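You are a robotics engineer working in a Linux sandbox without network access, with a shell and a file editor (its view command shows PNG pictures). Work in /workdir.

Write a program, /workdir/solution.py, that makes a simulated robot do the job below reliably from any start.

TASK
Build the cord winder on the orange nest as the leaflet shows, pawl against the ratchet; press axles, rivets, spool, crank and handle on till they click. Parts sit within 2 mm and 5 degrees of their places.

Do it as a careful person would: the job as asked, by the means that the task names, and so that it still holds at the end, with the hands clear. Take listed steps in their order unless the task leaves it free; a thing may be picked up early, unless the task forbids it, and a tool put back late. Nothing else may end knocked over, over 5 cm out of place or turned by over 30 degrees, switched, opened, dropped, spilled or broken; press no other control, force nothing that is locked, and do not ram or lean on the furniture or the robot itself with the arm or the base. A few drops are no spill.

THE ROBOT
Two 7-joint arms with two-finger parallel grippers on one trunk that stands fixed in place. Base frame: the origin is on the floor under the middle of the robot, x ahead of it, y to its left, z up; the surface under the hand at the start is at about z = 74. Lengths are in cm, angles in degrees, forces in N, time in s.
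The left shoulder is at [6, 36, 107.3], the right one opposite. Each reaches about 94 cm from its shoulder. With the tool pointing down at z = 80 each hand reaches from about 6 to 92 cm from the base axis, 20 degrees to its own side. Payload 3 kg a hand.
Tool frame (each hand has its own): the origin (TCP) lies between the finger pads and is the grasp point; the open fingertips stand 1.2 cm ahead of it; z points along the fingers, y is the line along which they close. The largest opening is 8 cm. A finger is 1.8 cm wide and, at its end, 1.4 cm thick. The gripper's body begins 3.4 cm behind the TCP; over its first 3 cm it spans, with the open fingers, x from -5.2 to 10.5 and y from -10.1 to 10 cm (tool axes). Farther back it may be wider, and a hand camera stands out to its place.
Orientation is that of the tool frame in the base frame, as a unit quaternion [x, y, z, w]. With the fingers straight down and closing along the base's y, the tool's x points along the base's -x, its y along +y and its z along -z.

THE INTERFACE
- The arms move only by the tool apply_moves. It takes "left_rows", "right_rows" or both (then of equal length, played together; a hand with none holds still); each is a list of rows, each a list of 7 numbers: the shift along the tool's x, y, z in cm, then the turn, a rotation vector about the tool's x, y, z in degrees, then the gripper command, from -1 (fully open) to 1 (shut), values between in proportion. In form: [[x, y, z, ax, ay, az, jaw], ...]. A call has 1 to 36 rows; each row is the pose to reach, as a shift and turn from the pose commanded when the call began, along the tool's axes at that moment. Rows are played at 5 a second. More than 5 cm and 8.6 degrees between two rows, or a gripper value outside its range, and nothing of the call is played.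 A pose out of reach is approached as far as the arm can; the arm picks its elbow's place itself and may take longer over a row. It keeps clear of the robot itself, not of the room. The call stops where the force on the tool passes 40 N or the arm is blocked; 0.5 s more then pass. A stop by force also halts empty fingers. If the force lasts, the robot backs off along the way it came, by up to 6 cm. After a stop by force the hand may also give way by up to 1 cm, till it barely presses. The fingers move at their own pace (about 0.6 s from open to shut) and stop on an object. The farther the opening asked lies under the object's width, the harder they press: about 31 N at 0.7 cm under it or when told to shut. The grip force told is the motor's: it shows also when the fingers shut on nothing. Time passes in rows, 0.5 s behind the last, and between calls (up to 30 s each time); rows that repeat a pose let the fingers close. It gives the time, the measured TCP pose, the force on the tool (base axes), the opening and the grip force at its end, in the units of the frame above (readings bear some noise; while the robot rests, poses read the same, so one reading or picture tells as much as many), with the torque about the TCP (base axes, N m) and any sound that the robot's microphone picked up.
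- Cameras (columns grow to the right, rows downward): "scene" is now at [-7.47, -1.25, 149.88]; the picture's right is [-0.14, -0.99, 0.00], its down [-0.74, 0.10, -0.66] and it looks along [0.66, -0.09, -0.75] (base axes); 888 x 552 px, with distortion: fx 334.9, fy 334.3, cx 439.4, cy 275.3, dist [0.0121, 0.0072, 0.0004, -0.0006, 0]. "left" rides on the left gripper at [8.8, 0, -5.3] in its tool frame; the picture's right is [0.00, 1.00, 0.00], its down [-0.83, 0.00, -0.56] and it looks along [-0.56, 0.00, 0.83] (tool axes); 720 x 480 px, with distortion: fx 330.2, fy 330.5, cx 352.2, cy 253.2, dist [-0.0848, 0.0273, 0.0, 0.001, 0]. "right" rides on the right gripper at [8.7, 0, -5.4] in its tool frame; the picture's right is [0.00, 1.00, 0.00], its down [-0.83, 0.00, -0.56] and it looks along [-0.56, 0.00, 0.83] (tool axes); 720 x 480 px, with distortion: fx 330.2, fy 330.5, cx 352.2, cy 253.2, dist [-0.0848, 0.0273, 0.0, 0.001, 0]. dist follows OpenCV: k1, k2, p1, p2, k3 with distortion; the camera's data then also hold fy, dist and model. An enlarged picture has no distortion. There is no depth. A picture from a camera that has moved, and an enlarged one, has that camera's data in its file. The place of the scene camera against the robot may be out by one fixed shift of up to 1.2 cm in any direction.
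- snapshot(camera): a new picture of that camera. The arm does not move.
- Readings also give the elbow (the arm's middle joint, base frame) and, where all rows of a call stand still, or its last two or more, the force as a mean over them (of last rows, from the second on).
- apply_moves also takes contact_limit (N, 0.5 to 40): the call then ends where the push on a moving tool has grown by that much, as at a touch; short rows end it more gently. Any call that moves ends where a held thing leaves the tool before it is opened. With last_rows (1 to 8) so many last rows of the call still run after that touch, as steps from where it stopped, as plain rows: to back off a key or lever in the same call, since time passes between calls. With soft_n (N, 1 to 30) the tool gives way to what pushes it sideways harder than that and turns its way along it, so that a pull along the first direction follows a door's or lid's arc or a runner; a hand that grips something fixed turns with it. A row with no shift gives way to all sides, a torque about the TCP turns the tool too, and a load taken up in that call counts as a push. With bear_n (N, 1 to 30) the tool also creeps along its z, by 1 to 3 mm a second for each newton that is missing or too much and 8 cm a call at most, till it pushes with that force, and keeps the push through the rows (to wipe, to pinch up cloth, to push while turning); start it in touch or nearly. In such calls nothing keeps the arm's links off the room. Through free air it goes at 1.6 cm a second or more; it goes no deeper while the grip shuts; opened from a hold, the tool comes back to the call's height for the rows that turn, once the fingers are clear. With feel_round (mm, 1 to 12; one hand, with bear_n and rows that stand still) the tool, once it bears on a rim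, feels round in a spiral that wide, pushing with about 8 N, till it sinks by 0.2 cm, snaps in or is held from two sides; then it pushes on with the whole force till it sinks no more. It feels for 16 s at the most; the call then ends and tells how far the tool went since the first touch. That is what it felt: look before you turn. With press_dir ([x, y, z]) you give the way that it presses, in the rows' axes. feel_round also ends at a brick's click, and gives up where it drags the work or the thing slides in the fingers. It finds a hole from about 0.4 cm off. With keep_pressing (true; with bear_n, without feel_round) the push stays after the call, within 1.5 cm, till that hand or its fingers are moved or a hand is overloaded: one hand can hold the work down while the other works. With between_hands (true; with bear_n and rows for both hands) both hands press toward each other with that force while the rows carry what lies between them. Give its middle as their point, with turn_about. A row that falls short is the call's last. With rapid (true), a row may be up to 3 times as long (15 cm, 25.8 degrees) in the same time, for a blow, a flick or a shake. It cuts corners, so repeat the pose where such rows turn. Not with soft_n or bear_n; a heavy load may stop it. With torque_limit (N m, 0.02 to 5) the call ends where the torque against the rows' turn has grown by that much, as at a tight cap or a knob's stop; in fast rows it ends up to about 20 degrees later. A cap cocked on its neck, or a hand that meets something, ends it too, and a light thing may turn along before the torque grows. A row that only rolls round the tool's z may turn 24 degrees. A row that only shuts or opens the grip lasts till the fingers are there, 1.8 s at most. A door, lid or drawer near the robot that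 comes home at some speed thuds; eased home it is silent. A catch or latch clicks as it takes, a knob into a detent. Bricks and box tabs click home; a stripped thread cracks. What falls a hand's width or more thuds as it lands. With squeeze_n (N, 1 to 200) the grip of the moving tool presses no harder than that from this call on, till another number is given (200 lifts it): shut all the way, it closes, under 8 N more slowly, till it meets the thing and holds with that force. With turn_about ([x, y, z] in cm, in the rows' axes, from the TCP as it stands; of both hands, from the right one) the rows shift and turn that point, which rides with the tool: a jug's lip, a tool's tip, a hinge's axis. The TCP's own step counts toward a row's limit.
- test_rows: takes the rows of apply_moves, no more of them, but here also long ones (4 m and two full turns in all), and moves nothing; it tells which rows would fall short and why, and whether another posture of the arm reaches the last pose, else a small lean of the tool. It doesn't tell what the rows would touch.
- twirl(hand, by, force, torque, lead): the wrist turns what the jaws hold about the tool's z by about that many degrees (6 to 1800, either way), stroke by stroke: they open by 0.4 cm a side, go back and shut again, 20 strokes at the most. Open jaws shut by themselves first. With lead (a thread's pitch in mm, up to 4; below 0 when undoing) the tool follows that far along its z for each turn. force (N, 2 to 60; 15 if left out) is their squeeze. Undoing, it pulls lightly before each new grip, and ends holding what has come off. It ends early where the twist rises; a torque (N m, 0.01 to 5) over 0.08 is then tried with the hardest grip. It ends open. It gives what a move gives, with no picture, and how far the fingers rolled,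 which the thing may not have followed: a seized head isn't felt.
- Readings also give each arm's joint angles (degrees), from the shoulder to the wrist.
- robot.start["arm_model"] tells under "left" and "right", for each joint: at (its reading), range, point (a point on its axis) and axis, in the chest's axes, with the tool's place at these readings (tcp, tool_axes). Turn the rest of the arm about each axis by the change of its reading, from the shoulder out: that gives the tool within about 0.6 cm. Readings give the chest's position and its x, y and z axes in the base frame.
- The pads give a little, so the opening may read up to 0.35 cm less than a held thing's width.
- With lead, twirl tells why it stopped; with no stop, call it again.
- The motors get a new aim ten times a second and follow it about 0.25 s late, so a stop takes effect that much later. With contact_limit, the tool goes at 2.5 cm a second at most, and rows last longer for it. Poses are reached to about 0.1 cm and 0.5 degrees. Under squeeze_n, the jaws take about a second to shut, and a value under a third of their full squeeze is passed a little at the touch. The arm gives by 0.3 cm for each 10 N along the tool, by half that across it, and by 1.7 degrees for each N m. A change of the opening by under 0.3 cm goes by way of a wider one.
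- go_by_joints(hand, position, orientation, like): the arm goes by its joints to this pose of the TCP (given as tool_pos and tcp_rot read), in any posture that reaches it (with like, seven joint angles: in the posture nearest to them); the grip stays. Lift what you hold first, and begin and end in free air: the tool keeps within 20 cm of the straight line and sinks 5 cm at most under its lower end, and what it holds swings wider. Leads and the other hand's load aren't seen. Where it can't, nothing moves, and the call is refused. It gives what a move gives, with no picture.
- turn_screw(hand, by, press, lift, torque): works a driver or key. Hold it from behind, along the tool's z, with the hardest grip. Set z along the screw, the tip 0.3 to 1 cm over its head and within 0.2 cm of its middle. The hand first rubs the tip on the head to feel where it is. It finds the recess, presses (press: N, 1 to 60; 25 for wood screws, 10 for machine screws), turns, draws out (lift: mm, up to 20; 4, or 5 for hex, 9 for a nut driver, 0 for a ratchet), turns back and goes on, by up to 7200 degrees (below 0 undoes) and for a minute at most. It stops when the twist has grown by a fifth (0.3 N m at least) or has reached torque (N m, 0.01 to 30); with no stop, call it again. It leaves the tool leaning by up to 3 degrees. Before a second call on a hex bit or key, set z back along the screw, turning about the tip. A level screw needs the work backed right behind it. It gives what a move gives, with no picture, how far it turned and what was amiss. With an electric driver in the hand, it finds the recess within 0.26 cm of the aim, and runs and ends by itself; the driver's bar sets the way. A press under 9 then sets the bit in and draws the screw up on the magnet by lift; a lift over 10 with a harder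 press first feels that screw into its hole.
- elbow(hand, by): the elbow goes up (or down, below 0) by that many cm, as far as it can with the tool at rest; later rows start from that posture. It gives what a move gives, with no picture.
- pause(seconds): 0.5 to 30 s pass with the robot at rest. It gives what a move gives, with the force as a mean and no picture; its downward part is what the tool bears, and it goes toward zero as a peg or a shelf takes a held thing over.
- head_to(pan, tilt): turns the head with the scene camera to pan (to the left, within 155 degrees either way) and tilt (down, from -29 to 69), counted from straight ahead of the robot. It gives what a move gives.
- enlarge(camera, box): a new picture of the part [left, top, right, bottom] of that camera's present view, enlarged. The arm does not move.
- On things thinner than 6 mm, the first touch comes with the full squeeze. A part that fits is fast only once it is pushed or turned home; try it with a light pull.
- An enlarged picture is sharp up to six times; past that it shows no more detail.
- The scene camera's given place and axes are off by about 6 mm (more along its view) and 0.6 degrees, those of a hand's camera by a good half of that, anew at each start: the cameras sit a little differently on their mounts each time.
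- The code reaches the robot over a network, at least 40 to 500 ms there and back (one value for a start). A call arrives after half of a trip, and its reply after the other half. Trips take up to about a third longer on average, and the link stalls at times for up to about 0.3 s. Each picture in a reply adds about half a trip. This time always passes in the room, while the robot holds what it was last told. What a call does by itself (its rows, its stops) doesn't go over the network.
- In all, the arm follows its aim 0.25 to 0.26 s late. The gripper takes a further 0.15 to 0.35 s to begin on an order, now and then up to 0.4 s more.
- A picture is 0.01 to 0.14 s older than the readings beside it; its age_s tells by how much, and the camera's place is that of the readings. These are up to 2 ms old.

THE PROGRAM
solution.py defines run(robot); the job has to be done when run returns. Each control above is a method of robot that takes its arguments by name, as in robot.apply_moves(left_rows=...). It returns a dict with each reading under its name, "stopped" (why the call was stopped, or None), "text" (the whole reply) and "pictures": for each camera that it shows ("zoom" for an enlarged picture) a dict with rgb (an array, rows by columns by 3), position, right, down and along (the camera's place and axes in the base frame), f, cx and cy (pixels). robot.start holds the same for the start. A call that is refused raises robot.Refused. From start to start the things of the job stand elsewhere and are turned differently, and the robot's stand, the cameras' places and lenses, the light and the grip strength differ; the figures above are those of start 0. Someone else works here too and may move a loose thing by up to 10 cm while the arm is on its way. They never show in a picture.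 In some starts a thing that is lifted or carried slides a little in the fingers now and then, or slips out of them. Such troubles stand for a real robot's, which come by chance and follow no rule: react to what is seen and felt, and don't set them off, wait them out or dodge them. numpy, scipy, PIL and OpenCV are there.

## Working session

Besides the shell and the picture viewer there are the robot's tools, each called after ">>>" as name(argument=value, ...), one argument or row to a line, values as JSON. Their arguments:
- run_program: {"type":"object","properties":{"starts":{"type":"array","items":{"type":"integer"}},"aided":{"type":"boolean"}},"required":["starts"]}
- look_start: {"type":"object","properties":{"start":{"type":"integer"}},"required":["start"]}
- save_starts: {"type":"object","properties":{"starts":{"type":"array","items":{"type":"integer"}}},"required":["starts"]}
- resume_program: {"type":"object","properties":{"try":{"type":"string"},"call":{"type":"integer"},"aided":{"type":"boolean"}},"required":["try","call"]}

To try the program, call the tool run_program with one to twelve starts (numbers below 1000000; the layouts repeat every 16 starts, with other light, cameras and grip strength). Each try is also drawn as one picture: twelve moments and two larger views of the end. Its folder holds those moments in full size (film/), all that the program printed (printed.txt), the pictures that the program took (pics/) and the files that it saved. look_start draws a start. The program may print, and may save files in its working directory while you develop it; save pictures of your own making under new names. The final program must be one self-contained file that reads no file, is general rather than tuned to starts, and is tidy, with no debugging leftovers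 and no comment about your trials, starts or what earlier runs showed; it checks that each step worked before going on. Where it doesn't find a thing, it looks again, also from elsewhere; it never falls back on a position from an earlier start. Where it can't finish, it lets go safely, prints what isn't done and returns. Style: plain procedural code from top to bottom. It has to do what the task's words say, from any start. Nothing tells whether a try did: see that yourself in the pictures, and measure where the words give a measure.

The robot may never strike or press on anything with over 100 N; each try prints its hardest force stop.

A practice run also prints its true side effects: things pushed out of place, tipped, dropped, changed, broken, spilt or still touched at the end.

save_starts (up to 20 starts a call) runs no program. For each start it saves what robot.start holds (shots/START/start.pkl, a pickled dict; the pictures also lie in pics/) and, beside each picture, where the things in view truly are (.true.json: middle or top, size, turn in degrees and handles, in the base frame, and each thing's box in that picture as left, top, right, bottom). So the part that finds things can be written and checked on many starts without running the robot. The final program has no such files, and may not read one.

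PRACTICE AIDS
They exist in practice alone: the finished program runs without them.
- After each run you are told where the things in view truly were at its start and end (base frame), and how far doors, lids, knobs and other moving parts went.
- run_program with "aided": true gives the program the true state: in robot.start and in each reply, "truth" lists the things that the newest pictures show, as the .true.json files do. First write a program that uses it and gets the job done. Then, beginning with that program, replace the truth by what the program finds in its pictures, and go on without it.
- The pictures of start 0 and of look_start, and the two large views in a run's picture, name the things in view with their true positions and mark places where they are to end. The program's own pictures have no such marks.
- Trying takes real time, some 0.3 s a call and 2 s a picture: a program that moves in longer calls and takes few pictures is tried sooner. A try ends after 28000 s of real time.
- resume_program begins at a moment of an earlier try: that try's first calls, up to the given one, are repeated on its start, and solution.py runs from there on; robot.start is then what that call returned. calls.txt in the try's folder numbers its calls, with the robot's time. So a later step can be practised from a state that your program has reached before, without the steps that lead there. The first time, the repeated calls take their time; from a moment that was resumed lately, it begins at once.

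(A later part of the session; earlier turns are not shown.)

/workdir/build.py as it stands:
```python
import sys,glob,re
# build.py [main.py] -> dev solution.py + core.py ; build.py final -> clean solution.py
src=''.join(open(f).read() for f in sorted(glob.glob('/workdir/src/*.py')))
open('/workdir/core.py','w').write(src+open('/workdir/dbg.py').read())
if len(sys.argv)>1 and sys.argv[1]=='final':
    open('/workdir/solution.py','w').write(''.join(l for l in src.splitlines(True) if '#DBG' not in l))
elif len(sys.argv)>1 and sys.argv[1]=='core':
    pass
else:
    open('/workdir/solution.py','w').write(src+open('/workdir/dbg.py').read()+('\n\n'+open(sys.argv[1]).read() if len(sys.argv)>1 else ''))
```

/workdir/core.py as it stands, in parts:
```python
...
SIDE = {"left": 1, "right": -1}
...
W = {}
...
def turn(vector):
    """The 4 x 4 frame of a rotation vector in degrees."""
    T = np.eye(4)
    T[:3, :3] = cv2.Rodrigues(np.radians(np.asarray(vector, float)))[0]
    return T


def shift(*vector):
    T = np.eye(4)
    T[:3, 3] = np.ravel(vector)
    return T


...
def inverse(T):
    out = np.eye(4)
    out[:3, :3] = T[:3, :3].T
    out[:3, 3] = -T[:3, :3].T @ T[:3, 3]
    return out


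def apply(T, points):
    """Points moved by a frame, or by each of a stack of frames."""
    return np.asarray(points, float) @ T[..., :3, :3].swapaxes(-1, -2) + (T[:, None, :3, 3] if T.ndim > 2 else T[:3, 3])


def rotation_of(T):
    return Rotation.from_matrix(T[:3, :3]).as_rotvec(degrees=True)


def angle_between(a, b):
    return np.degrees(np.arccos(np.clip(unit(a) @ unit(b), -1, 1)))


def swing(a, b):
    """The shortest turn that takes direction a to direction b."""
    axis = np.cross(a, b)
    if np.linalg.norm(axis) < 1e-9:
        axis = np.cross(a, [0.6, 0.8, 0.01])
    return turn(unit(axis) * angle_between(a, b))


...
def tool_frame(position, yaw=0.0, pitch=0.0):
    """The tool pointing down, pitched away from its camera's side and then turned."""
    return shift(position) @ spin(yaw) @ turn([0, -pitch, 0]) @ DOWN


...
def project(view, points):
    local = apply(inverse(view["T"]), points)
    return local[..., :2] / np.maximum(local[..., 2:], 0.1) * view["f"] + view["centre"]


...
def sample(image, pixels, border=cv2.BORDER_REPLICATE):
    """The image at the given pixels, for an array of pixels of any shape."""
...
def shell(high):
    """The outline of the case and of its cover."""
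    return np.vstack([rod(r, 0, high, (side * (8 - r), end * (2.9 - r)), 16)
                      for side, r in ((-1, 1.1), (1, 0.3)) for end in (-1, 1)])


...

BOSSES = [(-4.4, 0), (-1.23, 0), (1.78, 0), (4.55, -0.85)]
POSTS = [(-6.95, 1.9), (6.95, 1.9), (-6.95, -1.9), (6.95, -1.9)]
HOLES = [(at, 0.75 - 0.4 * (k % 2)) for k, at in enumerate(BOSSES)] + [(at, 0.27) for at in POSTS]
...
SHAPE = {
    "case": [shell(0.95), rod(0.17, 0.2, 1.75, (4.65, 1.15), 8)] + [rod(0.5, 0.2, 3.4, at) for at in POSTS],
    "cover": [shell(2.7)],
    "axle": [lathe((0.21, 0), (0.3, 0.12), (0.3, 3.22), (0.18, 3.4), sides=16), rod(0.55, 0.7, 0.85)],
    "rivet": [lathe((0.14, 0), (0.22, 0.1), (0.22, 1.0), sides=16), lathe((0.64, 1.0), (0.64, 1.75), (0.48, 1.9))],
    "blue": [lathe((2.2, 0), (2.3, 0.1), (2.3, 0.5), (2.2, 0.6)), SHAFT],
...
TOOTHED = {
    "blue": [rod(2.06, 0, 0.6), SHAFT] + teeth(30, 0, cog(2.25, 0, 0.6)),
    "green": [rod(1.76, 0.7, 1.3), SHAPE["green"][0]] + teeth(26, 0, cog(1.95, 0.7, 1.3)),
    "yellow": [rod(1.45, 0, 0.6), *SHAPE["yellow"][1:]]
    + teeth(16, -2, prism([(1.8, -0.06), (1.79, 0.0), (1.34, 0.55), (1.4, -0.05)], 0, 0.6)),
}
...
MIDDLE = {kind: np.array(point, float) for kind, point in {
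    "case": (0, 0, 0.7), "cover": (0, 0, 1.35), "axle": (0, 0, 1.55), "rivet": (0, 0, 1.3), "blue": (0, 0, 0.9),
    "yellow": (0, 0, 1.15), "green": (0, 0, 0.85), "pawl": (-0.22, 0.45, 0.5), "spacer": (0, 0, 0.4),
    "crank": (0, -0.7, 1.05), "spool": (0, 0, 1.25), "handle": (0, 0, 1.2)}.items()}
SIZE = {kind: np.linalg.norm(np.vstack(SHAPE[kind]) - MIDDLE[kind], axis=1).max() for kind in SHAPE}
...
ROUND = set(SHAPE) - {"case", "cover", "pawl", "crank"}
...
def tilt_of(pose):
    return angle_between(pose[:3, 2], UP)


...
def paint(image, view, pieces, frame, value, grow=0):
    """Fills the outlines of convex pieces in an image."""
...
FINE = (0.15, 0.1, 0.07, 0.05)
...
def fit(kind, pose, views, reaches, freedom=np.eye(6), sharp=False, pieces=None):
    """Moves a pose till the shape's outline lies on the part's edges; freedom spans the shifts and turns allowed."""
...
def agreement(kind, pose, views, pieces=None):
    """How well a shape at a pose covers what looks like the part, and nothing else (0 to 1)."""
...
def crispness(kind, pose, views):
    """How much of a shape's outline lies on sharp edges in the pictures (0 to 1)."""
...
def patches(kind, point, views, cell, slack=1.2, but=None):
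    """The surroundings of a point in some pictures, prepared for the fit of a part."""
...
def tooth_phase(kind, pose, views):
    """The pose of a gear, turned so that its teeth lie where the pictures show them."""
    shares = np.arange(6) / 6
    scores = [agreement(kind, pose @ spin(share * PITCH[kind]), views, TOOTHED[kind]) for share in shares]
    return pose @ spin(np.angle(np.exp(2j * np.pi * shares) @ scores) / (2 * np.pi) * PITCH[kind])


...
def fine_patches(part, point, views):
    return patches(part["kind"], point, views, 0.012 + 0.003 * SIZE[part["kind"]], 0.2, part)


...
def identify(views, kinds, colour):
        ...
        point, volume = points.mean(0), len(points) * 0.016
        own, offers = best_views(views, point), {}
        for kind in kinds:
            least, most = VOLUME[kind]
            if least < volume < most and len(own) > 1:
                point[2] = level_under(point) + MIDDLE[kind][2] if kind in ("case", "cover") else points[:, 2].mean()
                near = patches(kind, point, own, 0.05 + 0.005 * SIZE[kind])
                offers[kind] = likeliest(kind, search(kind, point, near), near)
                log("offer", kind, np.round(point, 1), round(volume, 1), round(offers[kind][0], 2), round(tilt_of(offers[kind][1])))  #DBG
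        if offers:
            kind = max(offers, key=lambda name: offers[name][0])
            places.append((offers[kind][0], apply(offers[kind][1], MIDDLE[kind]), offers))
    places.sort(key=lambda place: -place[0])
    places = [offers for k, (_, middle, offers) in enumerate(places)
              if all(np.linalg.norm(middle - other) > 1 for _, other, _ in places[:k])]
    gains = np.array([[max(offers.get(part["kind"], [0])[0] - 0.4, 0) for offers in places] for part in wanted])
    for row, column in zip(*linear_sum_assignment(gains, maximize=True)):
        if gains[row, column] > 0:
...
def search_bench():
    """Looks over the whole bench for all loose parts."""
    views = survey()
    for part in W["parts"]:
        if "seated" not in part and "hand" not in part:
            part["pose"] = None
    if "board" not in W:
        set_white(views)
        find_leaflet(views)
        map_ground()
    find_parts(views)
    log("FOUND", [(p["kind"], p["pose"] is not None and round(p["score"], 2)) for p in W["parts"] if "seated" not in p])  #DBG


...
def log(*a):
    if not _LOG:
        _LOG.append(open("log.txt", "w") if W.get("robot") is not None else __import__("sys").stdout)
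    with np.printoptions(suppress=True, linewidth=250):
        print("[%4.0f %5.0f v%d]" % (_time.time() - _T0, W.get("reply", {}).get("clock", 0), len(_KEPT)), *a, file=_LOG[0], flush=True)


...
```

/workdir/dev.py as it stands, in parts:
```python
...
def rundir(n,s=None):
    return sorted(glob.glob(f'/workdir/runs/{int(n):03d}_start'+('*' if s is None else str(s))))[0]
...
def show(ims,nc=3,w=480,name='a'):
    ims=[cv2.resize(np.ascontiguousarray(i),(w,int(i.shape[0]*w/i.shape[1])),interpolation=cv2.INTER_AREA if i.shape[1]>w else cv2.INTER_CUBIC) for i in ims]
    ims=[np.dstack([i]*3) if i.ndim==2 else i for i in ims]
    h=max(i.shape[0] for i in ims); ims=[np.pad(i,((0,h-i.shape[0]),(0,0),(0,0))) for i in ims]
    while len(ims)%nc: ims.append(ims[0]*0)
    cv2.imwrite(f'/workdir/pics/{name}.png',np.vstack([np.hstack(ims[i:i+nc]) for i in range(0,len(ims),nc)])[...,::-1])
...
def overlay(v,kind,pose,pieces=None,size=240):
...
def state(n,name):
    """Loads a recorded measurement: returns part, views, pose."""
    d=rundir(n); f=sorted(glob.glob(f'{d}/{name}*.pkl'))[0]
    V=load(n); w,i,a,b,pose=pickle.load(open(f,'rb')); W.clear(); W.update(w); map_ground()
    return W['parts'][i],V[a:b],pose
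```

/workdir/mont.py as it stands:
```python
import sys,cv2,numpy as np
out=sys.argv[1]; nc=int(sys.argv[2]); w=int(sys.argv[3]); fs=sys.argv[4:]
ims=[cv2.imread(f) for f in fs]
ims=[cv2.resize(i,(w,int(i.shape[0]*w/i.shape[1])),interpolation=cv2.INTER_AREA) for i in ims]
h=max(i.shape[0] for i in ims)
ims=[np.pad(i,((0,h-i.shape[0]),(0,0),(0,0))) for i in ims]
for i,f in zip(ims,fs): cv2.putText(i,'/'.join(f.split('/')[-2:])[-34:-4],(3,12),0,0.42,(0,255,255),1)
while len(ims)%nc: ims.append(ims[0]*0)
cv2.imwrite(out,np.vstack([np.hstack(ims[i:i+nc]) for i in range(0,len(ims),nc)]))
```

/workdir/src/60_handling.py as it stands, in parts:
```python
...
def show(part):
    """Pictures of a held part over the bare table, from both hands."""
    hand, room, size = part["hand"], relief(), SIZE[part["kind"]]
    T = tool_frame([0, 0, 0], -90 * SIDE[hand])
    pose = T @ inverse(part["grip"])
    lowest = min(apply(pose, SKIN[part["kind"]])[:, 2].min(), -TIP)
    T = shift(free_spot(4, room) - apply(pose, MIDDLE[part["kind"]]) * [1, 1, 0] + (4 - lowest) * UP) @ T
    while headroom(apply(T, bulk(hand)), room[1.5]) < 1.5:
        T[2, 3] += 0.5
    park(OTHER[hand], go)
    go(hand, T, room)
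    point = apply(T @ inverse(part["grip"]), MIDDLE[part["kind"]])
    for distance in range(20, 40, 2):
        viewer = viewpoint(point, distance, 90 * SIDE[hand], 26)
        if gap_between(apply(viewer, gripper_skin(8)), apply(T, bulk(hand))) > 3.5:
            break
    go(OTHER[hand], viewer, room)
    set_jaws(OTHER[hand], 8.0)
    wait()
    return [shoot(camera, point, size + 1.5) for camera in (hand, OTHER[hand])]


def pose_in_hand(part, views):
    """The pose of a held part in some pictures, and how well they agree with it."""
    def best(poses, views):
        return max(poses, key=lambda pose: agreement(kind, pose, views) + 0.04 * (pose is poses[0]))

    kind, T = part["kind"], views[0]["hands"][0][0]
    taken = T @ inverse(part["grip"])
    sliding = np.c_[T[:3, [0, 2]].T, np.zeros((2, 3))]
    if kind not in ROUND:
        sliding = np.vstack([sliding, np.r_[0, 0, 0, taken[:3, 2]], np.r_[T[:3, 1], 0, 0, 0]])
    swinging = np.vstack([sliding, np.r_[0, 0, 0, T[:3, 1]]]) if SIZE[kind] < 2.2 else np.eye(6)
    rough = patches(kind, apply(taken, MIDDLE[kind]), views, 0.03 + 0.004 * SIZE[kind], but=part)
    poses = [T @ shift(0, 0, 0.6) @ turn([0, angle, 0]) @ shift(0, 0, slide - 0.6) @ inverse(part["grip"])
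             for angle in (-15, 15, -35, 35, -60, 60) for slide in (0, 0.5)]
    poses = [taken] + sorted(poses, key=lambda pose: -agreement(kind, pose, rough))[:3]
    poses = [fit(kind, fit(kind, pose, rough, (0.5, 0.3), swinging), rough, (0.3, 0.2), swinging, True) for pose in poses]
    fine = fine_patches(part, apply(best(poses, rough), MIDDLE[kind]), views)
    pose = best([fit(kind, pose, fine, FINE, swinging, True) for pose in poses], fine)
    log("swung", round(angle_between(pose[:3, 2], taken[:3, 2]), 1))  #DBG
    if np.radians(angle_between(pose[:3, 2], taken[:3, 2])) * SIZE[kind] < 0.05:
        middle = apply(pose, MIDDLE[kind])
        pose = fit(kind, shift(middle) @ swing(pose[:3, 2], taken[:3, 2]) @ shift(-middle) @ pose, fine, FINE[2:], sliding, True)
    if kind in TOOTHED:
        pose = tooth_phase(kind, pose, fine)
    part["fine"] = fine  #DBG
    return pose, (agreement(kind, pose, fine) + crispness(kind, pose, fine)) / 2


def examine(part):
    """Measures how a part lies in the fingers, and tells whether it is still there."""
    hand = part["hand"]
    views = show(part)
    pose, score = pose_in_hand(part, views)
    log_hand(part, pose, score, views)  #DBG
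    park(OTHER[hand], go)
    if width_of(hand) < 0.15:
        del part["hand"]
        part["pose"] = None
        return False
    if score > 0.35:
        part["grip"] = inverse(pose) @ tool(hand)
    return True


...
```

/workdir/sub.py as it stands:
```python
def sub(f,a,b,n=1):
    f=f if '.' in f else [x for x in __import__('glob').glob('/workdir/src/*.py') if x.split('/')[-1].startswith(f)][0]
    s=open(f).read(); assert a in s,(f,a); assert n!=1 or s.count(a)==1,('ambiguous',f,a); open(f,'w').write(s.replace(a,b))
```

```bash
cd /workdir && grep -v "play\|travel\|merits" runs/022_start16/log.txt | cut -c7-330; python3 mont.py pics/a.png 1 1200 runs/022_start16/o*hand*.jpg
```

```text
  443 v3] ends case [np.float64(0.01), np.float64(0.007)]
  443 v3] LOCATE case 0.04 [39.92  0.88 73.97] 0 TRUTH d [-3.518e+01 -9.220e+00 -3.000e-02] tilt 0.0/0 yaw 7.8/-101.0
  520 v19] offer blue [45.  -9.6 75.2] 31.4 0.96 0
  520 v19] offer green [ 63.2 -24.5  76.3] 26.6 0.89 0
  520 v19] offer yellow [ 56.6 -36.5  75.6] 27.5 0.9 21
  520 v19] offer spacer [47.8 -0.4 74.6] 1.2 0.93 0
  520 v19] offer spacer [49.9 11.7 74.6] 1.2 0.92 0
  520 v19] offer handle [ 52.5 -16.4  75.3] 7.6 0.99 0
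  520 v19] offer handle [ 73.6 -32.5  74.6] 1.3 0.33 90
  520 v19] offer case [74.7  9.9 74.7] 285.0 1.0 0
  520 v19] offer case [ 75.7 -14.8  74.7] 208.7 0.57 0
  520 v19] offer case [ 74.6 -33.9  74.7] 61.8 0.15 0
  520 v19] offer spool [ 74.6 -33.9  75.7] 63.9 0.98 0
  520 v19] offer spool [66.2  1.2 75.1] 13.5 0.44 0
  520 v19] offer spool [ 52.7 -16.6  75.2] 12.1 0.32 0
  520 v19] offer cover [ 75.1 -14.6  75.3] 405.3 0.89 0
  520 v19] offer crank [66.2  1.2 75.1] 13.3 0.91 91
  520 v19] offer crank [64.7 23.6 75.8] 4.0 0.68 94
  520 v19] offer pawl [64.7 23.6 75.8] 4.0 0.97 0
  520 v19] offer rivet [64.7 23.6 75.8] 4.0 0.63 25
  520 v19] offer axle [64.7 23.6 75.8] 4.0 0.69 105
  520 v19] offer crank [68.2 28.8 75.2] 2.4 0.3 0
  520 v19] offer pawl [68.2 28.8 75.2] 2.4 0.75 12
  520 v19] offer rivet [68.2 28.8 75.2] 2.4 0.95 0
  520 v19] offer axle [68.2 28.8 75.2] 2.4 0.74 0
  520 v19] offer crank [52.3  7.3 75.5] 2.2 0.31 0
  520 v19] offer pawl [52.3  7.3 75.5] 2.2 0.5 0
  520 v19] offer rivet [52.3  7.3 75.5] 2.2 0.67 0
  520 v19] offer axle [52.3  7.3 75.5] 2.2 0.94 0
  520 v19] offer crank [50.8 -5.2 75.5] 2.1 0.32 86
  520 v19] offer pawl [50.8 -5.2 75.5] 2.1 0.46 0
  520 v19] offer rivet [50.8 -5.2 75.5] 2.1 0.68 0
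  520 v19] offer axle [50.8 -5.2 75.5] 2.1 0.88 0
  520 v19] offer crank [77.  22.5 75.5] 2.0 0.25 0
  520 v19] offer pawl [77.  22.5 75.5] 2.0 0.46 0
  520 v19] offer rivet [77.  22.5 75.5] 2.0 0.68 0
  520 v19] offer axle [77.  22.5 75.5] 2.0 0.94 0
  520 v19] offer crank [45.7 27.7 75.3] 1.7 0.26 0
  520 v19] offer pawl [45.7 27.7 75.3] 1.7 0.49 0
  520 v19] offer rivet [45.7 27.7 75.3] 1.7 0.94 0
  520 v19] offer axle [45.7 27.7 75.3] 1.7 0.7 0
  520 v19] offer crank [ 57.1 -14.4  74.7] 1.6 0.38 0
  520 v19] offer pawl [ 57.1 -14.4  74.7] 1.6 0.64 0
  520 v19] offer rivet [ 57.1 -14.4  74.7] 1.6 0.8 177
  520 v19] offer axle [ 57.1 -14.4  74.7] 1.6 0.53 0
  520 v19] offer crank [73.2 27.4 75.5] 1.6 0.28 0
  520 v19] offer pawl [73.2 27.4 75.5] 1.6 0.44 0
  520 v19] offer rivet [73.2 27.4 75.5] 1.6 0.67 0
  520 v19] offer axle [73.2 27.4 75.5] 1.6 0.93 0
  520 v19] offer crank [45.3 19.5 75.3] 1.6 0.26 0
  520 v19] offer pawl [45.3 19.5 75.3] 1.6 0.49 0
  520 v19] offer rivet [45.3 19.5 75.3] 1.6 0.92 0
  520 v19] offer axle [45.3 19.5 75.3] 1.6 0.68 0
  520 v19] FOUND [('case', np.float64(1.0)), ('spool', np.float64(0.98)), ('blue', np.float64(0.96)), ('green', np.float64(0.89)), ('yellow', np.float64(0.9)), ('handle', np.float64(0.99)), ('spacer', np.float64(0.93)), ('spacer', np.float64(0.92)), ('cover', np.float64(0.89)), ('crank', np.float64(0.91)), ('pawl', np.floa
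  573 v22] ends case [np.float64(0.625), np.float64(0.054)]
  573 v22] LOCATE case 0.96 [75.08 10.09 73.97] 0 TRUTH d [-0.02 -0.01 -0.03] tilt 0.0/0 yaw -100.9/-101.0
  573 v22] PICK case left cost 2.58 w 5.8 lean 15 tip [2.88 0.   0.47]
  580 v23] still there case 0.93 1.0
  603 v25] swung 0.7
  603 v25] IN HAND case score 0.97 moved(tool) [-0.176  0.005 -0.136] [-0.8  0.1  0. ] TRUTH d [ 0.03 -0.12  0.14] tilt 15.1/15 yaw -90.4/-90.0
  608 v25] seating case 0.33
  608 v25] seating case 0.33
  619 v25] PROBE 0.95 [-0.    0.06  0.87] [ 0.3 -0.4 -0.9] 
  621 v25] PROBE 0.83 [0.01 0.05 0.79] [ 0.   0.  -0.4] 
  622 v25] PROBE 0.71 [-0.01  0.05  0.67] [ 0.4 -0.4 -0.8] 
  624 v25] PROBE 0.59 [-0.    0.02  0.63] [ 0.8 -0.7  1.8] 
  625 v25] PROBE 0.47 [ 0.01 -0.    0.46] [-0.2 -1.3  1.9] 
  627 v25] PROBE 0.35 [-0.01  0.01  0.33] [ 0.9 -1.   1.8] 
  628 v25] PROBE 0.23 [-0.01 -0.    0.29] [ 1.  -1.6  1.4] 
  630 v25] PROBE 0.11 [-0.   -0.04  0.23] [-0.4 -0.7  3.7] 
  631 v25] PROBE -0.01 [ 0.01 -0.05  0.22] [-1.1 -1.3  6.3] 
  632 v25] PROBE -0.13 [ 0.01 -0.06  0.22] [-2.2 -0.4  8.2] 
  632 v25] clock: 632.4
ool_pos: [59.03, -6.54, 76.94]
cp_rot: [0.7, 0.702, 0.09, -0.098]
orce: [-2.2, -0.4, 8.2]
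ean force: [-2.45, -0.17, 8.4]
oment: [0.16, -0.1, 0.01]
rip_width: 5.71
inger_force: 29.6
oint angles: [43.1, 52.6, -2.5, 82.2, -10.8, 56.4, -41.6]
lbow: [28.25, 15.79, 120.11]
tool_pos: [43.99, -37.96, 103.92]
tcp_rot: [-0.002, 1.0, 0.002, 0.0]
force: [0.1, 0.4, 0.6]
mean force: [-0.25, -0.12, 0.14]
moment: [-0.01, 0.02, 0.02]
grip_width: 7.97
finger_force: 0.0
joint angles: [-3.2, -27.4, 0.1, 151.2, 0.2, 56.2, -3.4]
elbow: [-1.12, -35.69, 139.34]
oints allow a turn about the tool's z of: [180.0, -180.0]
position: [-0.04, -0.0, 107.32]
axes: [[1.0, 0.0, 0.0002], [0.0, 1.0, 0.0], [-0.0002, 0.0, 1.0]]
an, tilt: [-4.3, 48.3]
  660 v28] placed TRUTH d [ 0.01 -0.06 -0.33] tilt 0.0/2 yaw -90.0/-90.0
  660 v28] CHECKPOINT case call 403
  686 v31] LOCATE axle 0.69 [52.24  7.27 73.97] 0 TRUTH d [ 0.04  0.07 -0.03] tilt 0.0/0 yaw 1.6/-171.0
  686 v31] PICK axle left cost 0.45 w 0.6 lean 0 tip [ 0.   -0.    1.35]
  693 v32] still there axle 0.72 0.96
  714 v34] swung 60.1
  714 v34] IN HAND axle score 0.52 moved(tool) [-0.485 -0.     0.157] [ -0.  -60.1  -0. ] TRUTH d [ 0.04 -0.27  0.95] tilt 60.3/0 yaw -15.8/165.0
  719 v34] seating axle inf
  719 v34] SET DOWN axle 7.15 [41.5 -1.6 76.1]
  750 v37] LOCATE axle 0.75 [50.8  -5.24 73.97] 0 TRUTH d [-0.    0.06 -0.03] tilt 0.0/0 yaw -0.9/-164.0
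  750 v37] PICK axle right cost 0.44 w 0.6 lean 0 tip [0.   0.   1.15]
  757 v38] still there axle 0.64 0.59
  780 v40] swung 1.4
  780 v40] IN HAND axle score 0.71 moved(tool) [-0.051 -0.     0.025] [-0.  0. -0.] TRUTH d [ 0.04  0.08 -0.11] tilt 0.2/0 yaw 14.9/-148.0
  785 v40] seating axle 0.05
  785 v40] seating axle 0.05
  797 v40] PROBE 0.80 [-0.01  0.02  0.86] [ 0.2 -0.8  0.9] 
  799 v40] PROBE 0.68 [-0.01  0.01  0.8 ] [0.4 0.3 1.7] 
  800 v40] PROBE 0.56 [-0.02  0.    0.68] [-1.   0.1  3.3] 
  802 v40] PROBE 0.44 [-0.01  0.    0.64] [-0.6 -1.5  4.5] 
  803 v40] PROBE 0.32 [0.03 0.   0.6 ] [-1.4 -0.4  5.7] 
  804 v40] PROBE 0.20 [0.01 0.05 0.55] [ 0.2 -1.2  7.5] 
  806 v40] PROBE 0.08 [0.02 0.05 0.52] [-2.1  0.1  7.5] 
  807 v40] PROBE -0.04 [0.03 0.03 0.47] [0.6 0.9 8.8] 
  809 v40] PROBE -0.16 [0.02 0.06 0.41] [-1.4 -3.  12.1] 
  810 v40] PROBE -0.28 [0.03 0.06 0.15] [ 0.1 -0.1  8.1] {'heard': 'snap'}
  812 v40] PROBE -0.40 [0.02 0.06 0.09] [-0.8 -1.1  9.6] 
  813 v40] PROBE -0.52 [0.02 0.05 0.07] [-1.3 -0.3 11.4] 
  814 v40] PROBE -0.64 [0.02 0.05 0.07] [-1.9 -1.4 13.6] 
  816 v40] PROBE -0.76 [0.03 0.05 0.06] [-1.9 -2.5 16.1] 
  817 v40] PROBE -0.88 [0.03 0.05 0.06] [-4.  -2.5 18.5] 
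  818 v40] PROBE -1.00 [ 0.07  0.08 -0.13] [-2.9 -1.3  2.8] {'stops so far': '1, the hardest at 40 N'}
  818 v40] clock: 818.5
ool_pos: [44.02, 37.99, 103.92]
cp_rot: [0.001, 1.0, -0.001, 0.002]
orce: [0.2, -0.7, -0.1]
ean force: [-0.19, -0.19, -0.7]
oment: [0.02, -0.01, 0.01]
rip_width: 8.01
inger_force: 0.1
oint angles: [-3.1, -27.5, 0.1, 151.4, 0.2, 55.9, -3.3]
lbow: [-1.22, 35.82, 139.04]
tool_pos: [59.1, 1.01, 77.61]
tcp_rot: [0.708, -0.707, -0.002, 0.0]
force: [-2.9, -1.3, 2.8]
mean force: [-10.14, -3.97, 33.12]
moment: [-0.01, 0.06, -0.02]
grip_width: 0.55
finger_force: 29.3
joint angles: [33.9, 42.1, 1.0, 103.2, -0.8, 34.6, -54.7]
elbow: [28.54, -20.61, 124.96]
joints allow a turn about the tool's z of: [200.0, -180.0]
position: [-0.03, -0.0, 107.32]
axes: [[1.0, 0.0, 0.0001], [0.0, 1.0, 0.0], [-0.0001, 0.0, 1.0]]
an, tilt: [-4.3, 48.3]
so far: 1, the hardest at 40 N
d in row 3 (right hand): the force on the tool passed its limit at 40 N (the readings are from after the stop); the commanded pose is now the measured one
  847 v43] placed TRUTH d [-0.09  0.04 -0.18] tilt 0.0/0 yaw -90.0/-147.0
  847 v43] CHECKPOINT axle call 514
```

View /workdir/pics/a.png

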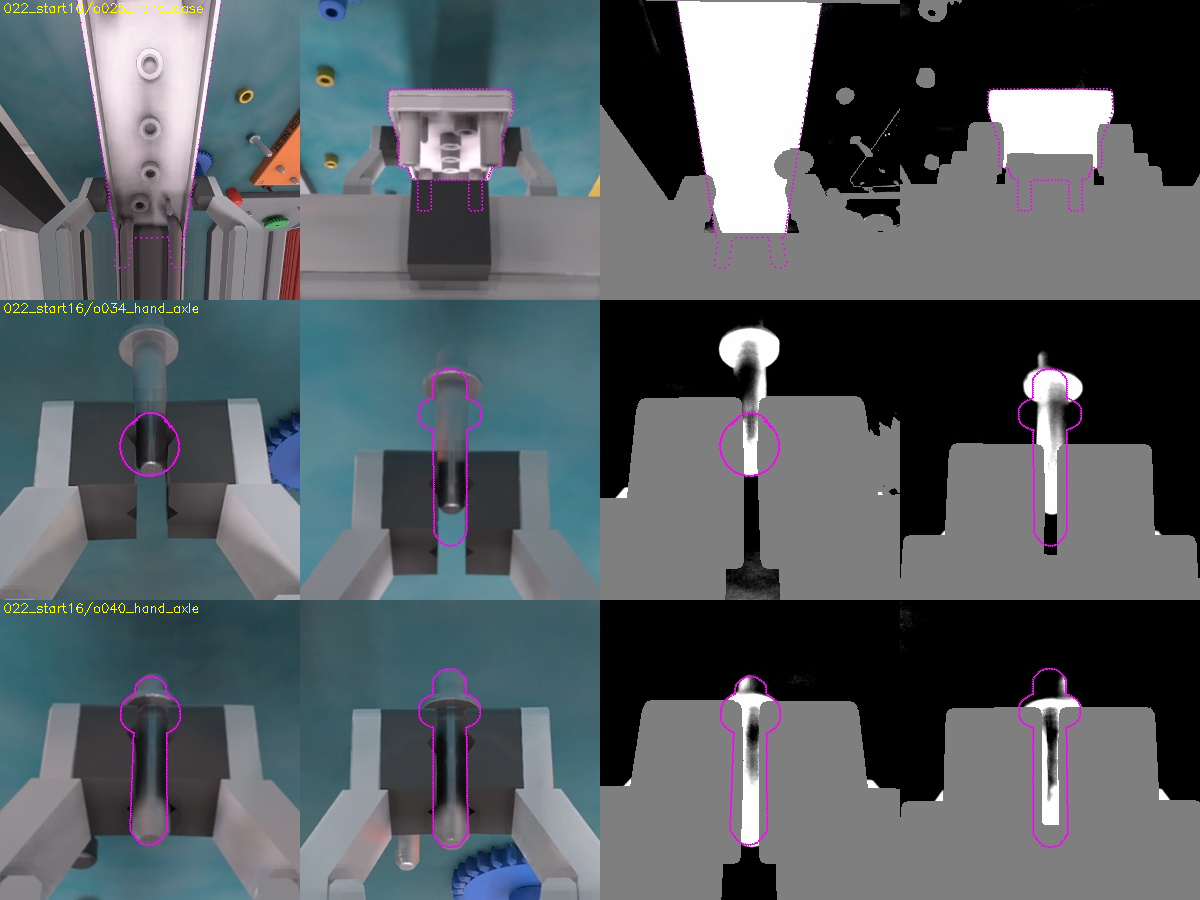

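```bash
cd /workdir && cat > t2.py <<'E'
from dev import *
p,V,pose=state(22,'o028'); ims=[v['rgb'] for v in V[:3]]
p,V,pose=state(22,'o043'); ims+=[v['rgb'] for v in V[:3]]
show(ims,3,480)
E
timeout 100 python3 t2.py; sed -n '108,135p' runs/022_start16/calls.txt | tr '\n' ';'; echo;  sed -n '108,135p' runs/021_start16/calls.txt | tr '\n' ';'
```

```text
108 170.1 s pause;109 165.6 s enlarge;110 171.3 s go_by_joints;111 174.0 s go_by_joints;112 175.9 s go_by_joints;113 177.2 s pause;114 177.5 s enlarge;115 181.8 s go_by_joints;116 183.2 s pause;117 183.5 s enlarge;118 186.4 s go_by_joints;119 187.8 s pause;120 188.1 s enlarge;121 195.1 s go_by_joints;122 196.7 s apply_moves;123 197.1 s enlarge;124 198.4 s apply_moves;125 199.5 s apply_moves;126 200.6 s apply_moves;127 201.8 s apply_moves;128 202.8 s apply_moves;129 203.8 s apply_moves;130 204.8 s apply_moves;131 205.9 s apply_moves;132 206.7 s apply_moves;133 207.8 s apply_moves;134 208.9 s apply_moves;135 209.9 s apply_moves;
108 170.1 s pause;109 165.6 s enlarge;110 171.3 s go_by_joints;111 174.0 s go_by_joints;112 176.0 s go_by_joints;113 177.2 s pause;114 177.5 s enlarge;115 181.9 s go_by_joints;116 183.2 s pause;117 183.5 s enlarge;118 186.8 s go_by_joints;119 188.1 s pause;120 188.4 s enlarge;121 195.4 s go_by_joints;122 197.1 s apply_moves;123 197.5 s enlarge;124 198.8 s apply_moves;125 199.9 s apply_moves;126 200.9 s apply_moves;127 202.0 s apply_moves;128 203.0 s apply_moves;129 204.0 s apply_moves;130 205.1 s apply_moves;131 206.1 s apply_moves;132 207.1 s apply_moves;133 208.2 s apply_moves;134 209.3 s apply_moves;135 210.3 s apply_moves;
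```

View /workdir/pics/a.png

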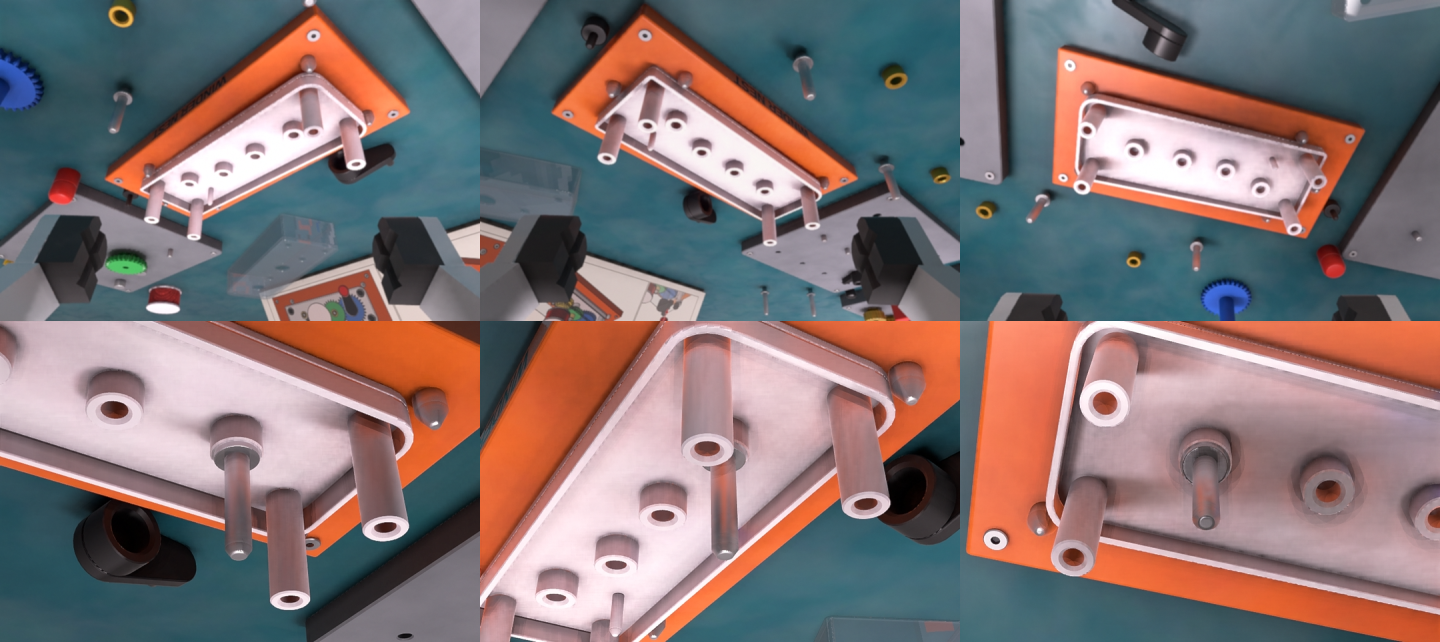

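```bash
cd /workdir && cat > t2.py <<'E'
from dev import *
from scipy.optimize import minimize
ang=np.arange(90)*2*np.pi/90; C=np.c_[np.cos(ang),np.sin(ang),0*ang]
def strength(V,pose,c,r):
    t=0
    for v in V:
        a,b=(sample(v['sm'],project(v,apply(pose,c+C*(r+s)))) for s in (-0.03,0.03))
        t+=np.sqrt(np.linalg.norm(a-b,axis=1)).mean()
    return t
res={}
for n,name in ((21,'o003'),(22,'o022'),(20,'o003')):
    p,V,pose=state(n,name); W['table']=74.0; p['pose']=pose
    for v in V: v['sm']=cv2.GaussianBlur(np.sqrt(np.float32(v['rgb'])),(0,0),0.8)
    pose=pose.copy(); pose[2,3]=74.0
    for k,(at,z,r) in enumerate([(b,1.05,0.62) for b in BOSSES]+[(q,3.4,0.5) for q in POSTS]):
        best=max((strength(V,pose,np.array([at[0]+dx,at[1]+dy,z+dz]),r),dx,dy,dz) for dx in (-.06,0,.06) for dy in (-.06,0,.06) for dz in (-.12,-.06,0,.06,.12))
        o=minimize(lambda q:-strength(V,pose,q[:3],q[3]),[at[0]+best[1],at[1]+best[2],z+best[3],r],method='Nelder-Mead',options={'initial_simplex':np.array([at[0]+best[1],at[1]+best[2],z+best[3],r])+np.vstack([np.zeros(4),np.eye(4)*0.03]),'xatol':0.002})
        res.setdefault(k,[]).append(o.x)
for k in res: print(k,*[x.round(3) for x in res[k]])
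p,V,pose=state(22,'o043')
fine=patches('axle',apply(pose,MIDDLE['axle']),V,0.012,0.3,p)
q=fit('axle',shift(0.05,0,0.15)@pose,fine,FINE,np.eye(6)[:3],True); print(q[:3,3],W['nest'][:3,3])
ims=[overlay(v,'axle',q,None,400)[0] for v in fine]; show(ims,3,400)
E
timeout 300 python3 t2.py
```

```text
0 [-4.454  0.112  0.748  0.439] [-4.426  0.014  0.94   0.621] [-4.405  0.017  0.915  0.614]
1 [-1.247  0.115  0.734  0.449] [-1.247  0.115  0.74   0.449] [-1.224  0.013  0.925  0.623]
2 [1.829 0.103 0.729 0.442] [1.831 0.103 0.74  0.449] [1.814 0.008 0.931 0.625]
3 [ 4.588 -0.801  0.942  0.628] [ 4.655 -0.694  0.727  0.442] [ 4.599 -0.792  0.941  0.626]
4 [-7.011  1.902  3.336  0.503] [-7.007  1.892  3.326  0.503] [-7.003  1.907  3.343  0.504]
5 [6.999 1.908 3.304 0.509] [6.997 1.912 3.314 0.507] [7.011 1.916 3.316 0.504]
6 [-7.033 -1.903  3.327  0.504] [-7.017 -1.901  3.328  0.507] [-7.022 -1.895  3.331  0.497]
7 [ 6.984 -1.91   3.311  0.505] [ 6.993 -1.898  3.31   0.501] [ 7.008 -1.888  3.321  0.504]
[59.116  0.936 75.564] [59.006 -3.456 75.174]
```

View /workdir/pics/a.png

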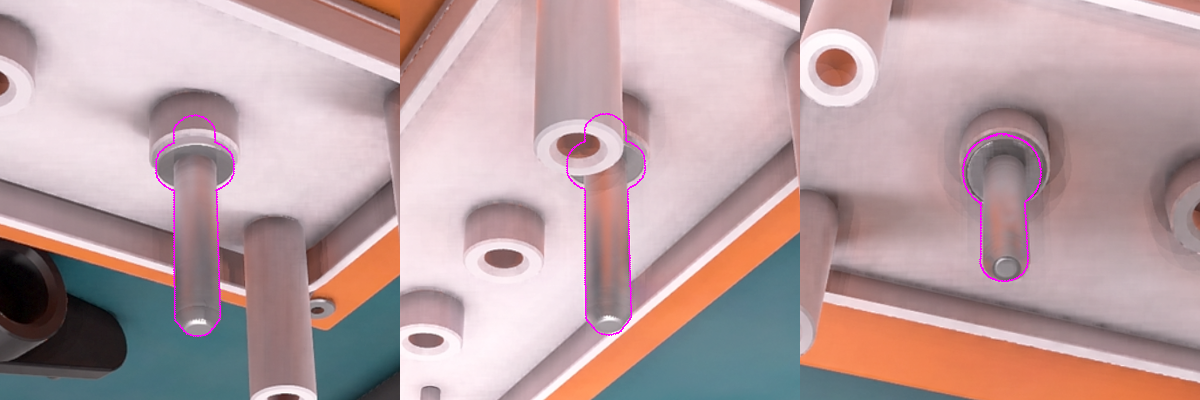

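```bash
cd /workdir
python3 - <<'E'
from sub import sub
sub('15','BOSSES = [(-4.4, 0), (-1.23, 0), (1.78, 0), (4.55, -0.85)]','BOSSES = [(-4.4, 0), (-1.23, 0), (1.81, 0), (4.6, -0.8)]')
sub('15','POSTS = [(-6.95, 1.9), (6.95, 1.9), (-6.95, -1.9), (6.95, -1.9)]','POSTS = [(-7, 1.9), (7, 1.9), (-7, -1.9), (7, -1.9)]')
sub('15','[shell(0.95),','[shell(1.0),')
s=open('src/60_handling.py').read()
a=s.index('def pose_in_hand'); b=s.index('def examine')
s=s[:a]+'''def coverage(kind, pose, views):
    """The area of a shape in the pictures that looks like the part, less what does not; steel mirrors anything."""
    insides = [view["like"][paint(np.zeros(view["like"].shape, np.uint8), view, SHAPE[kind], pose, 1) > 0] for view in views]
    return sum(np.maximum(inside, -0.15 if kind == "axle" else -1).sum() for inside in insides) * views[0]["cell"] ** 2


def pose_in_hand(part, views):
    """The pose of a held part in some pictures, and how well they agree with it."""
    kind, T = part["kind"], views[0]["hands"][0][0]
    taken = T @ inverse(part["grip"])
    sliding = np.c_[T[:3, [0, 2]].T, np.zeros((2, 3))]
    if kind not in ROUND:
        sliding = np.vstack([sliding, np.r_[0, 0, 0, taken[:3, 2]], np.r_[T[:3, 1], 0, 0, 0]])
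    swinging = np.vstack([sliding, np.r_[0, 0, 0, T[:3, 1]]]) if SIZE[kind] < 2.2 else np.eye(6)
    rough = patches(kind, apply(taken, MIDDLE[kind]), views, 0.04 + 0.006 * SIZE[kind], but=part)
    poses = [max((T @ shift(x, 0, z + 0.5) @ turn([0, angle, 0]) @ shift(0, 0, -0.5) @ inverse(part["grip"])
                  for x in np.arange(-0.6, 0.7, 0.2) for z in np.arange(-0.2, 1.7, 0.2)), key=lambda pose: coverage(kind, pose, rough))
             for angle in (0, -10, 10, -22, 22, -36, 36, -52, 52, -70, 70, 90)]
    poses = [taken, poses[0]] + sorted(poses[1:], key=lambda pose: -coverage(kind, pose, rough))[:3]
    poses = [fit(kind, pose, rough, (0.3, 0.2, 0.2), swinging, True) for pose in poses]
    fine = fine_patches(part, apply(max(poses, key=lambda pose: coverage(kind, pose, rough)), MIDDLE[kind]), views)
    poses = [fit(kind, pose, fine, FINE, swinging, True) for pose in poses]
    areas = np.array([coverage(kind, pose, rough) for pose in poses])
    swung = np.array([angle_between(pose[:3, 2], taken[:3, 2]) for pose in poses])
    k = np.argmax(areas / max(areas.max(), 0.1) + [crispness(kind, pose, fine) for pose in poses] - np.minimum(swung, 30) / 300)
    pose = poses[k]
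    log("swung", swung.round(1), areas.round(2), np.round([crispness(kind, pose, fine) for pose in poses], 2), k)  #DBG
    if np.radians(swung[k]) * SIZE[kind] < 0.05:
        middle = apply(pose, MIDDLE[kind])
        pose = fit(kind, shift(middle) @ swing(pose[:3, 2], taken[:3, 2]) @ shift(-middle) @ pose, fine, FINE[2:], sliding, True)
    if kind in TOOTHED:
        pose = tooth_phase(kind, pose, fine)
    part["fine"] = fine  #DBG
    return pose, (agreement(kind, pose, fine) + crispness(kind, pose, fine)) / 2


'''+s[b:]
open('src/60_handling.py','w').write(s)
sub('60','''    T = tool_frame([0, 0, 0], -90 * SIDE[hand])
''','''    yaw = (115 if part["width"] > 3 else 90) * SIDE[hand]
    T = tool_frame([0, 0, 0], -yaw)
''')
sub('60','distance, 90 * SIDE[hand], 26)','distance, yaw, 26)')
sub('40','''                log("offer", kind, np.round(point, 1), round(volume, 1), round(offers[kind][0], 2), round(tilt_of(offers[kind][1])))  #DBG
''','')
sub('70','''[(p["kind"], p["pose"] is not None and round(p["score"], 2)) for p in W["parts"] if "seated" not in p]''','''" ".join(p["kind"] + (" MISSING" if p["pose"] is None else " %.2f" % p["score"]) for p in W["parts"] if "seated" not in p)''')
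E
cat > ev_hand.py <<'E'
from dev import *
import sys
ims=[]
for a in sys.argv[1:]:
    n,_,pat=a.partition(':')
    for f in sorted(glob.glob(rundir(n)+f'/o*_hand_*{pat}*.pkl')):
        p,V,old=state(n,os.path.basename(f)[:-4]); t=time.time()
        pose,sc=pose_in_hand(p,V); T=V[0]['hands'][0][0]; g=T@inverse(p['grip']); m=MIDDLE[p['kind']]
        print(n,os.path.basename(f)[:-4],'s%.2f'%sc,'moved',np.round(T[:3,:3].T@(apply(pose,m)-apply(g,m)),3),np.round(T[:3,:3].T@rotation_of(pose@inverse(g)),1),'%.1fs'%(time.time()-t))
        ims+=[overlay(v,p['kind'],pose,TOOTHED.get(p['kind']),240)[0] for v in p['fine']]
show(ims[:48],6,240)
E
python3 build.py core; timeout 300 python3 ev_hand.py 21 22
```

```text
[   1   227 v0] swung [ 1.   1.   6.1  9.  19.7] [77.09 77.09 70.27 62.69 54.32] [0.98 0.98 0.69 0.49 0.55] 0
21 o006_hand_case s0.95 moved [ 0.059  0.03  -0.017] [ 0.8  0.6 -0.2] 1.0s
[   2   312 v0] swung [ 0.8  0.8  1.6  1.3 10.4] [13.75 13.75 13.79 13.94 13.56] [0.66 0.66 0.62 0.66 0.6 ] 3
21 o012_hand_blue s0.75 moved [0.023 0.009 0.015] [ 0.6 -1.2  0.4] 0.6s
[   2   394 v0] swung [ 0.1  0.1  4.5 54.6 72.4] [0.7  0.7  0.7  0.71 0.59] [0.84 0.84 0.96 0.89 0.57] 2
21 o018_hand_spacer s0.90 moved [ 0.304 -0.    -0.205] [ 0.   4.5 -0. ] 0.4s
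[   3   603 v0] swung [ 0.7  0.7  8.7  7.4 26.6] [112.92 112.92 100.9  100.82  82.07] [0.99 0.99 0.85 0.47 0.52] 0
22 o025_hand_case s0.97 moved [-0.17   0.006 -0.096] [-0.7 -0.2  0.1] 1.0s
[   4   714 v0] swung [ 3.3  1.1  6.1  1.1 11. ] [0.18 0.95 0.95 0.95 0.95] [0.35 0.84 0.84 0.84 0.74] 1
22 o034_hand_axle s0.76 moved [0.039 0.    1.144] [-0.  0.  0.] 0.5s
[   4   780 v0] swung [ 1.8  0.7 87.3 70.6 35.1] [0.02 0.06 0.06 0.06 0.06] [0.88 0.79 0.73 0.75 0.81] 1
22 o040_hand_axle s0.70 moved [ 0.35  -0.    -0.342] [-0.  0. -0.] 0.5s
```

View /workdir/pics/a.png

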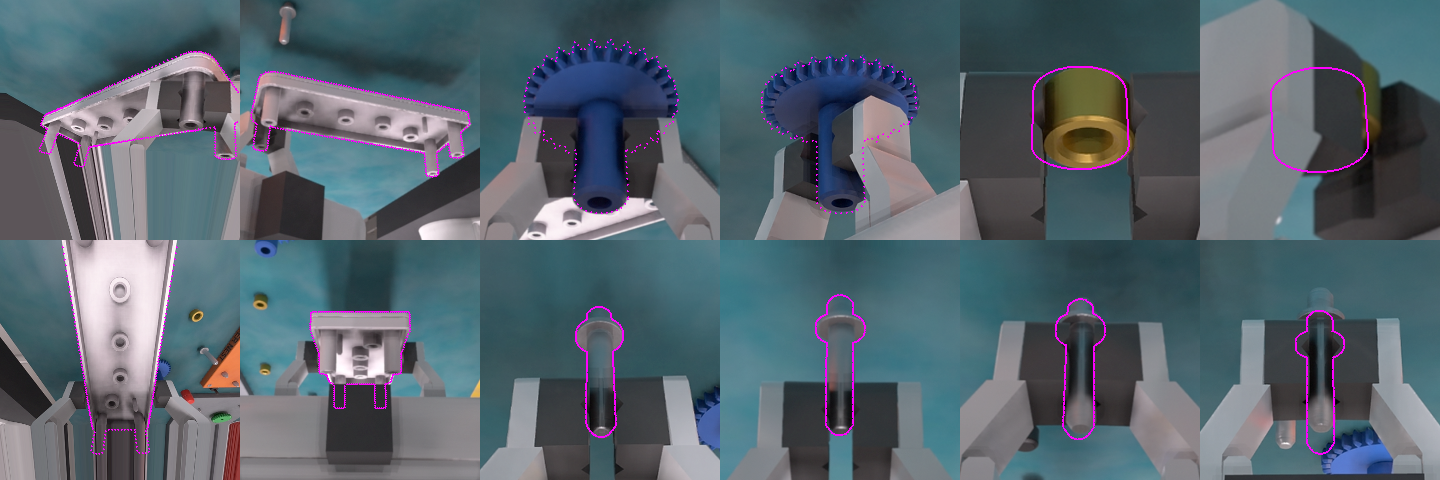

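```bash
cd /workdir && cat > t2.py <<'E'
from dev import *
ims=[]
for nm in ('o034','o040'):
    p,V,pose=state(22,nm); T=V[0]['hands'][0][0]
    for v in patches('axle',apply(T@inverse(p['grip']),MIDDLE['axle']),V,0.02,0.8,p):
        r,g,b=cv2.split(cv2.GaussianBlur(v['rgb'],(0,0),0.6)*np.float32(W['camera'][v['camera']]['white']))
        teal=((g+b)/2-r)/(np.maximum(np.maximum(r,g),b)+10)
        e=np.linalg.norm(np.gradient(v['smooth'],axis=0),axis=2)
        ims+=[np.uint8(255*(v['rgb']/255.)**0.7),np.uint8(np.clip(teal*500,0,255)),np.uint8(np.clip(e*800,0,255))]
show(ims,6,240)
E
timeout 300 python3 t2.py
```

```text
(no output)
```

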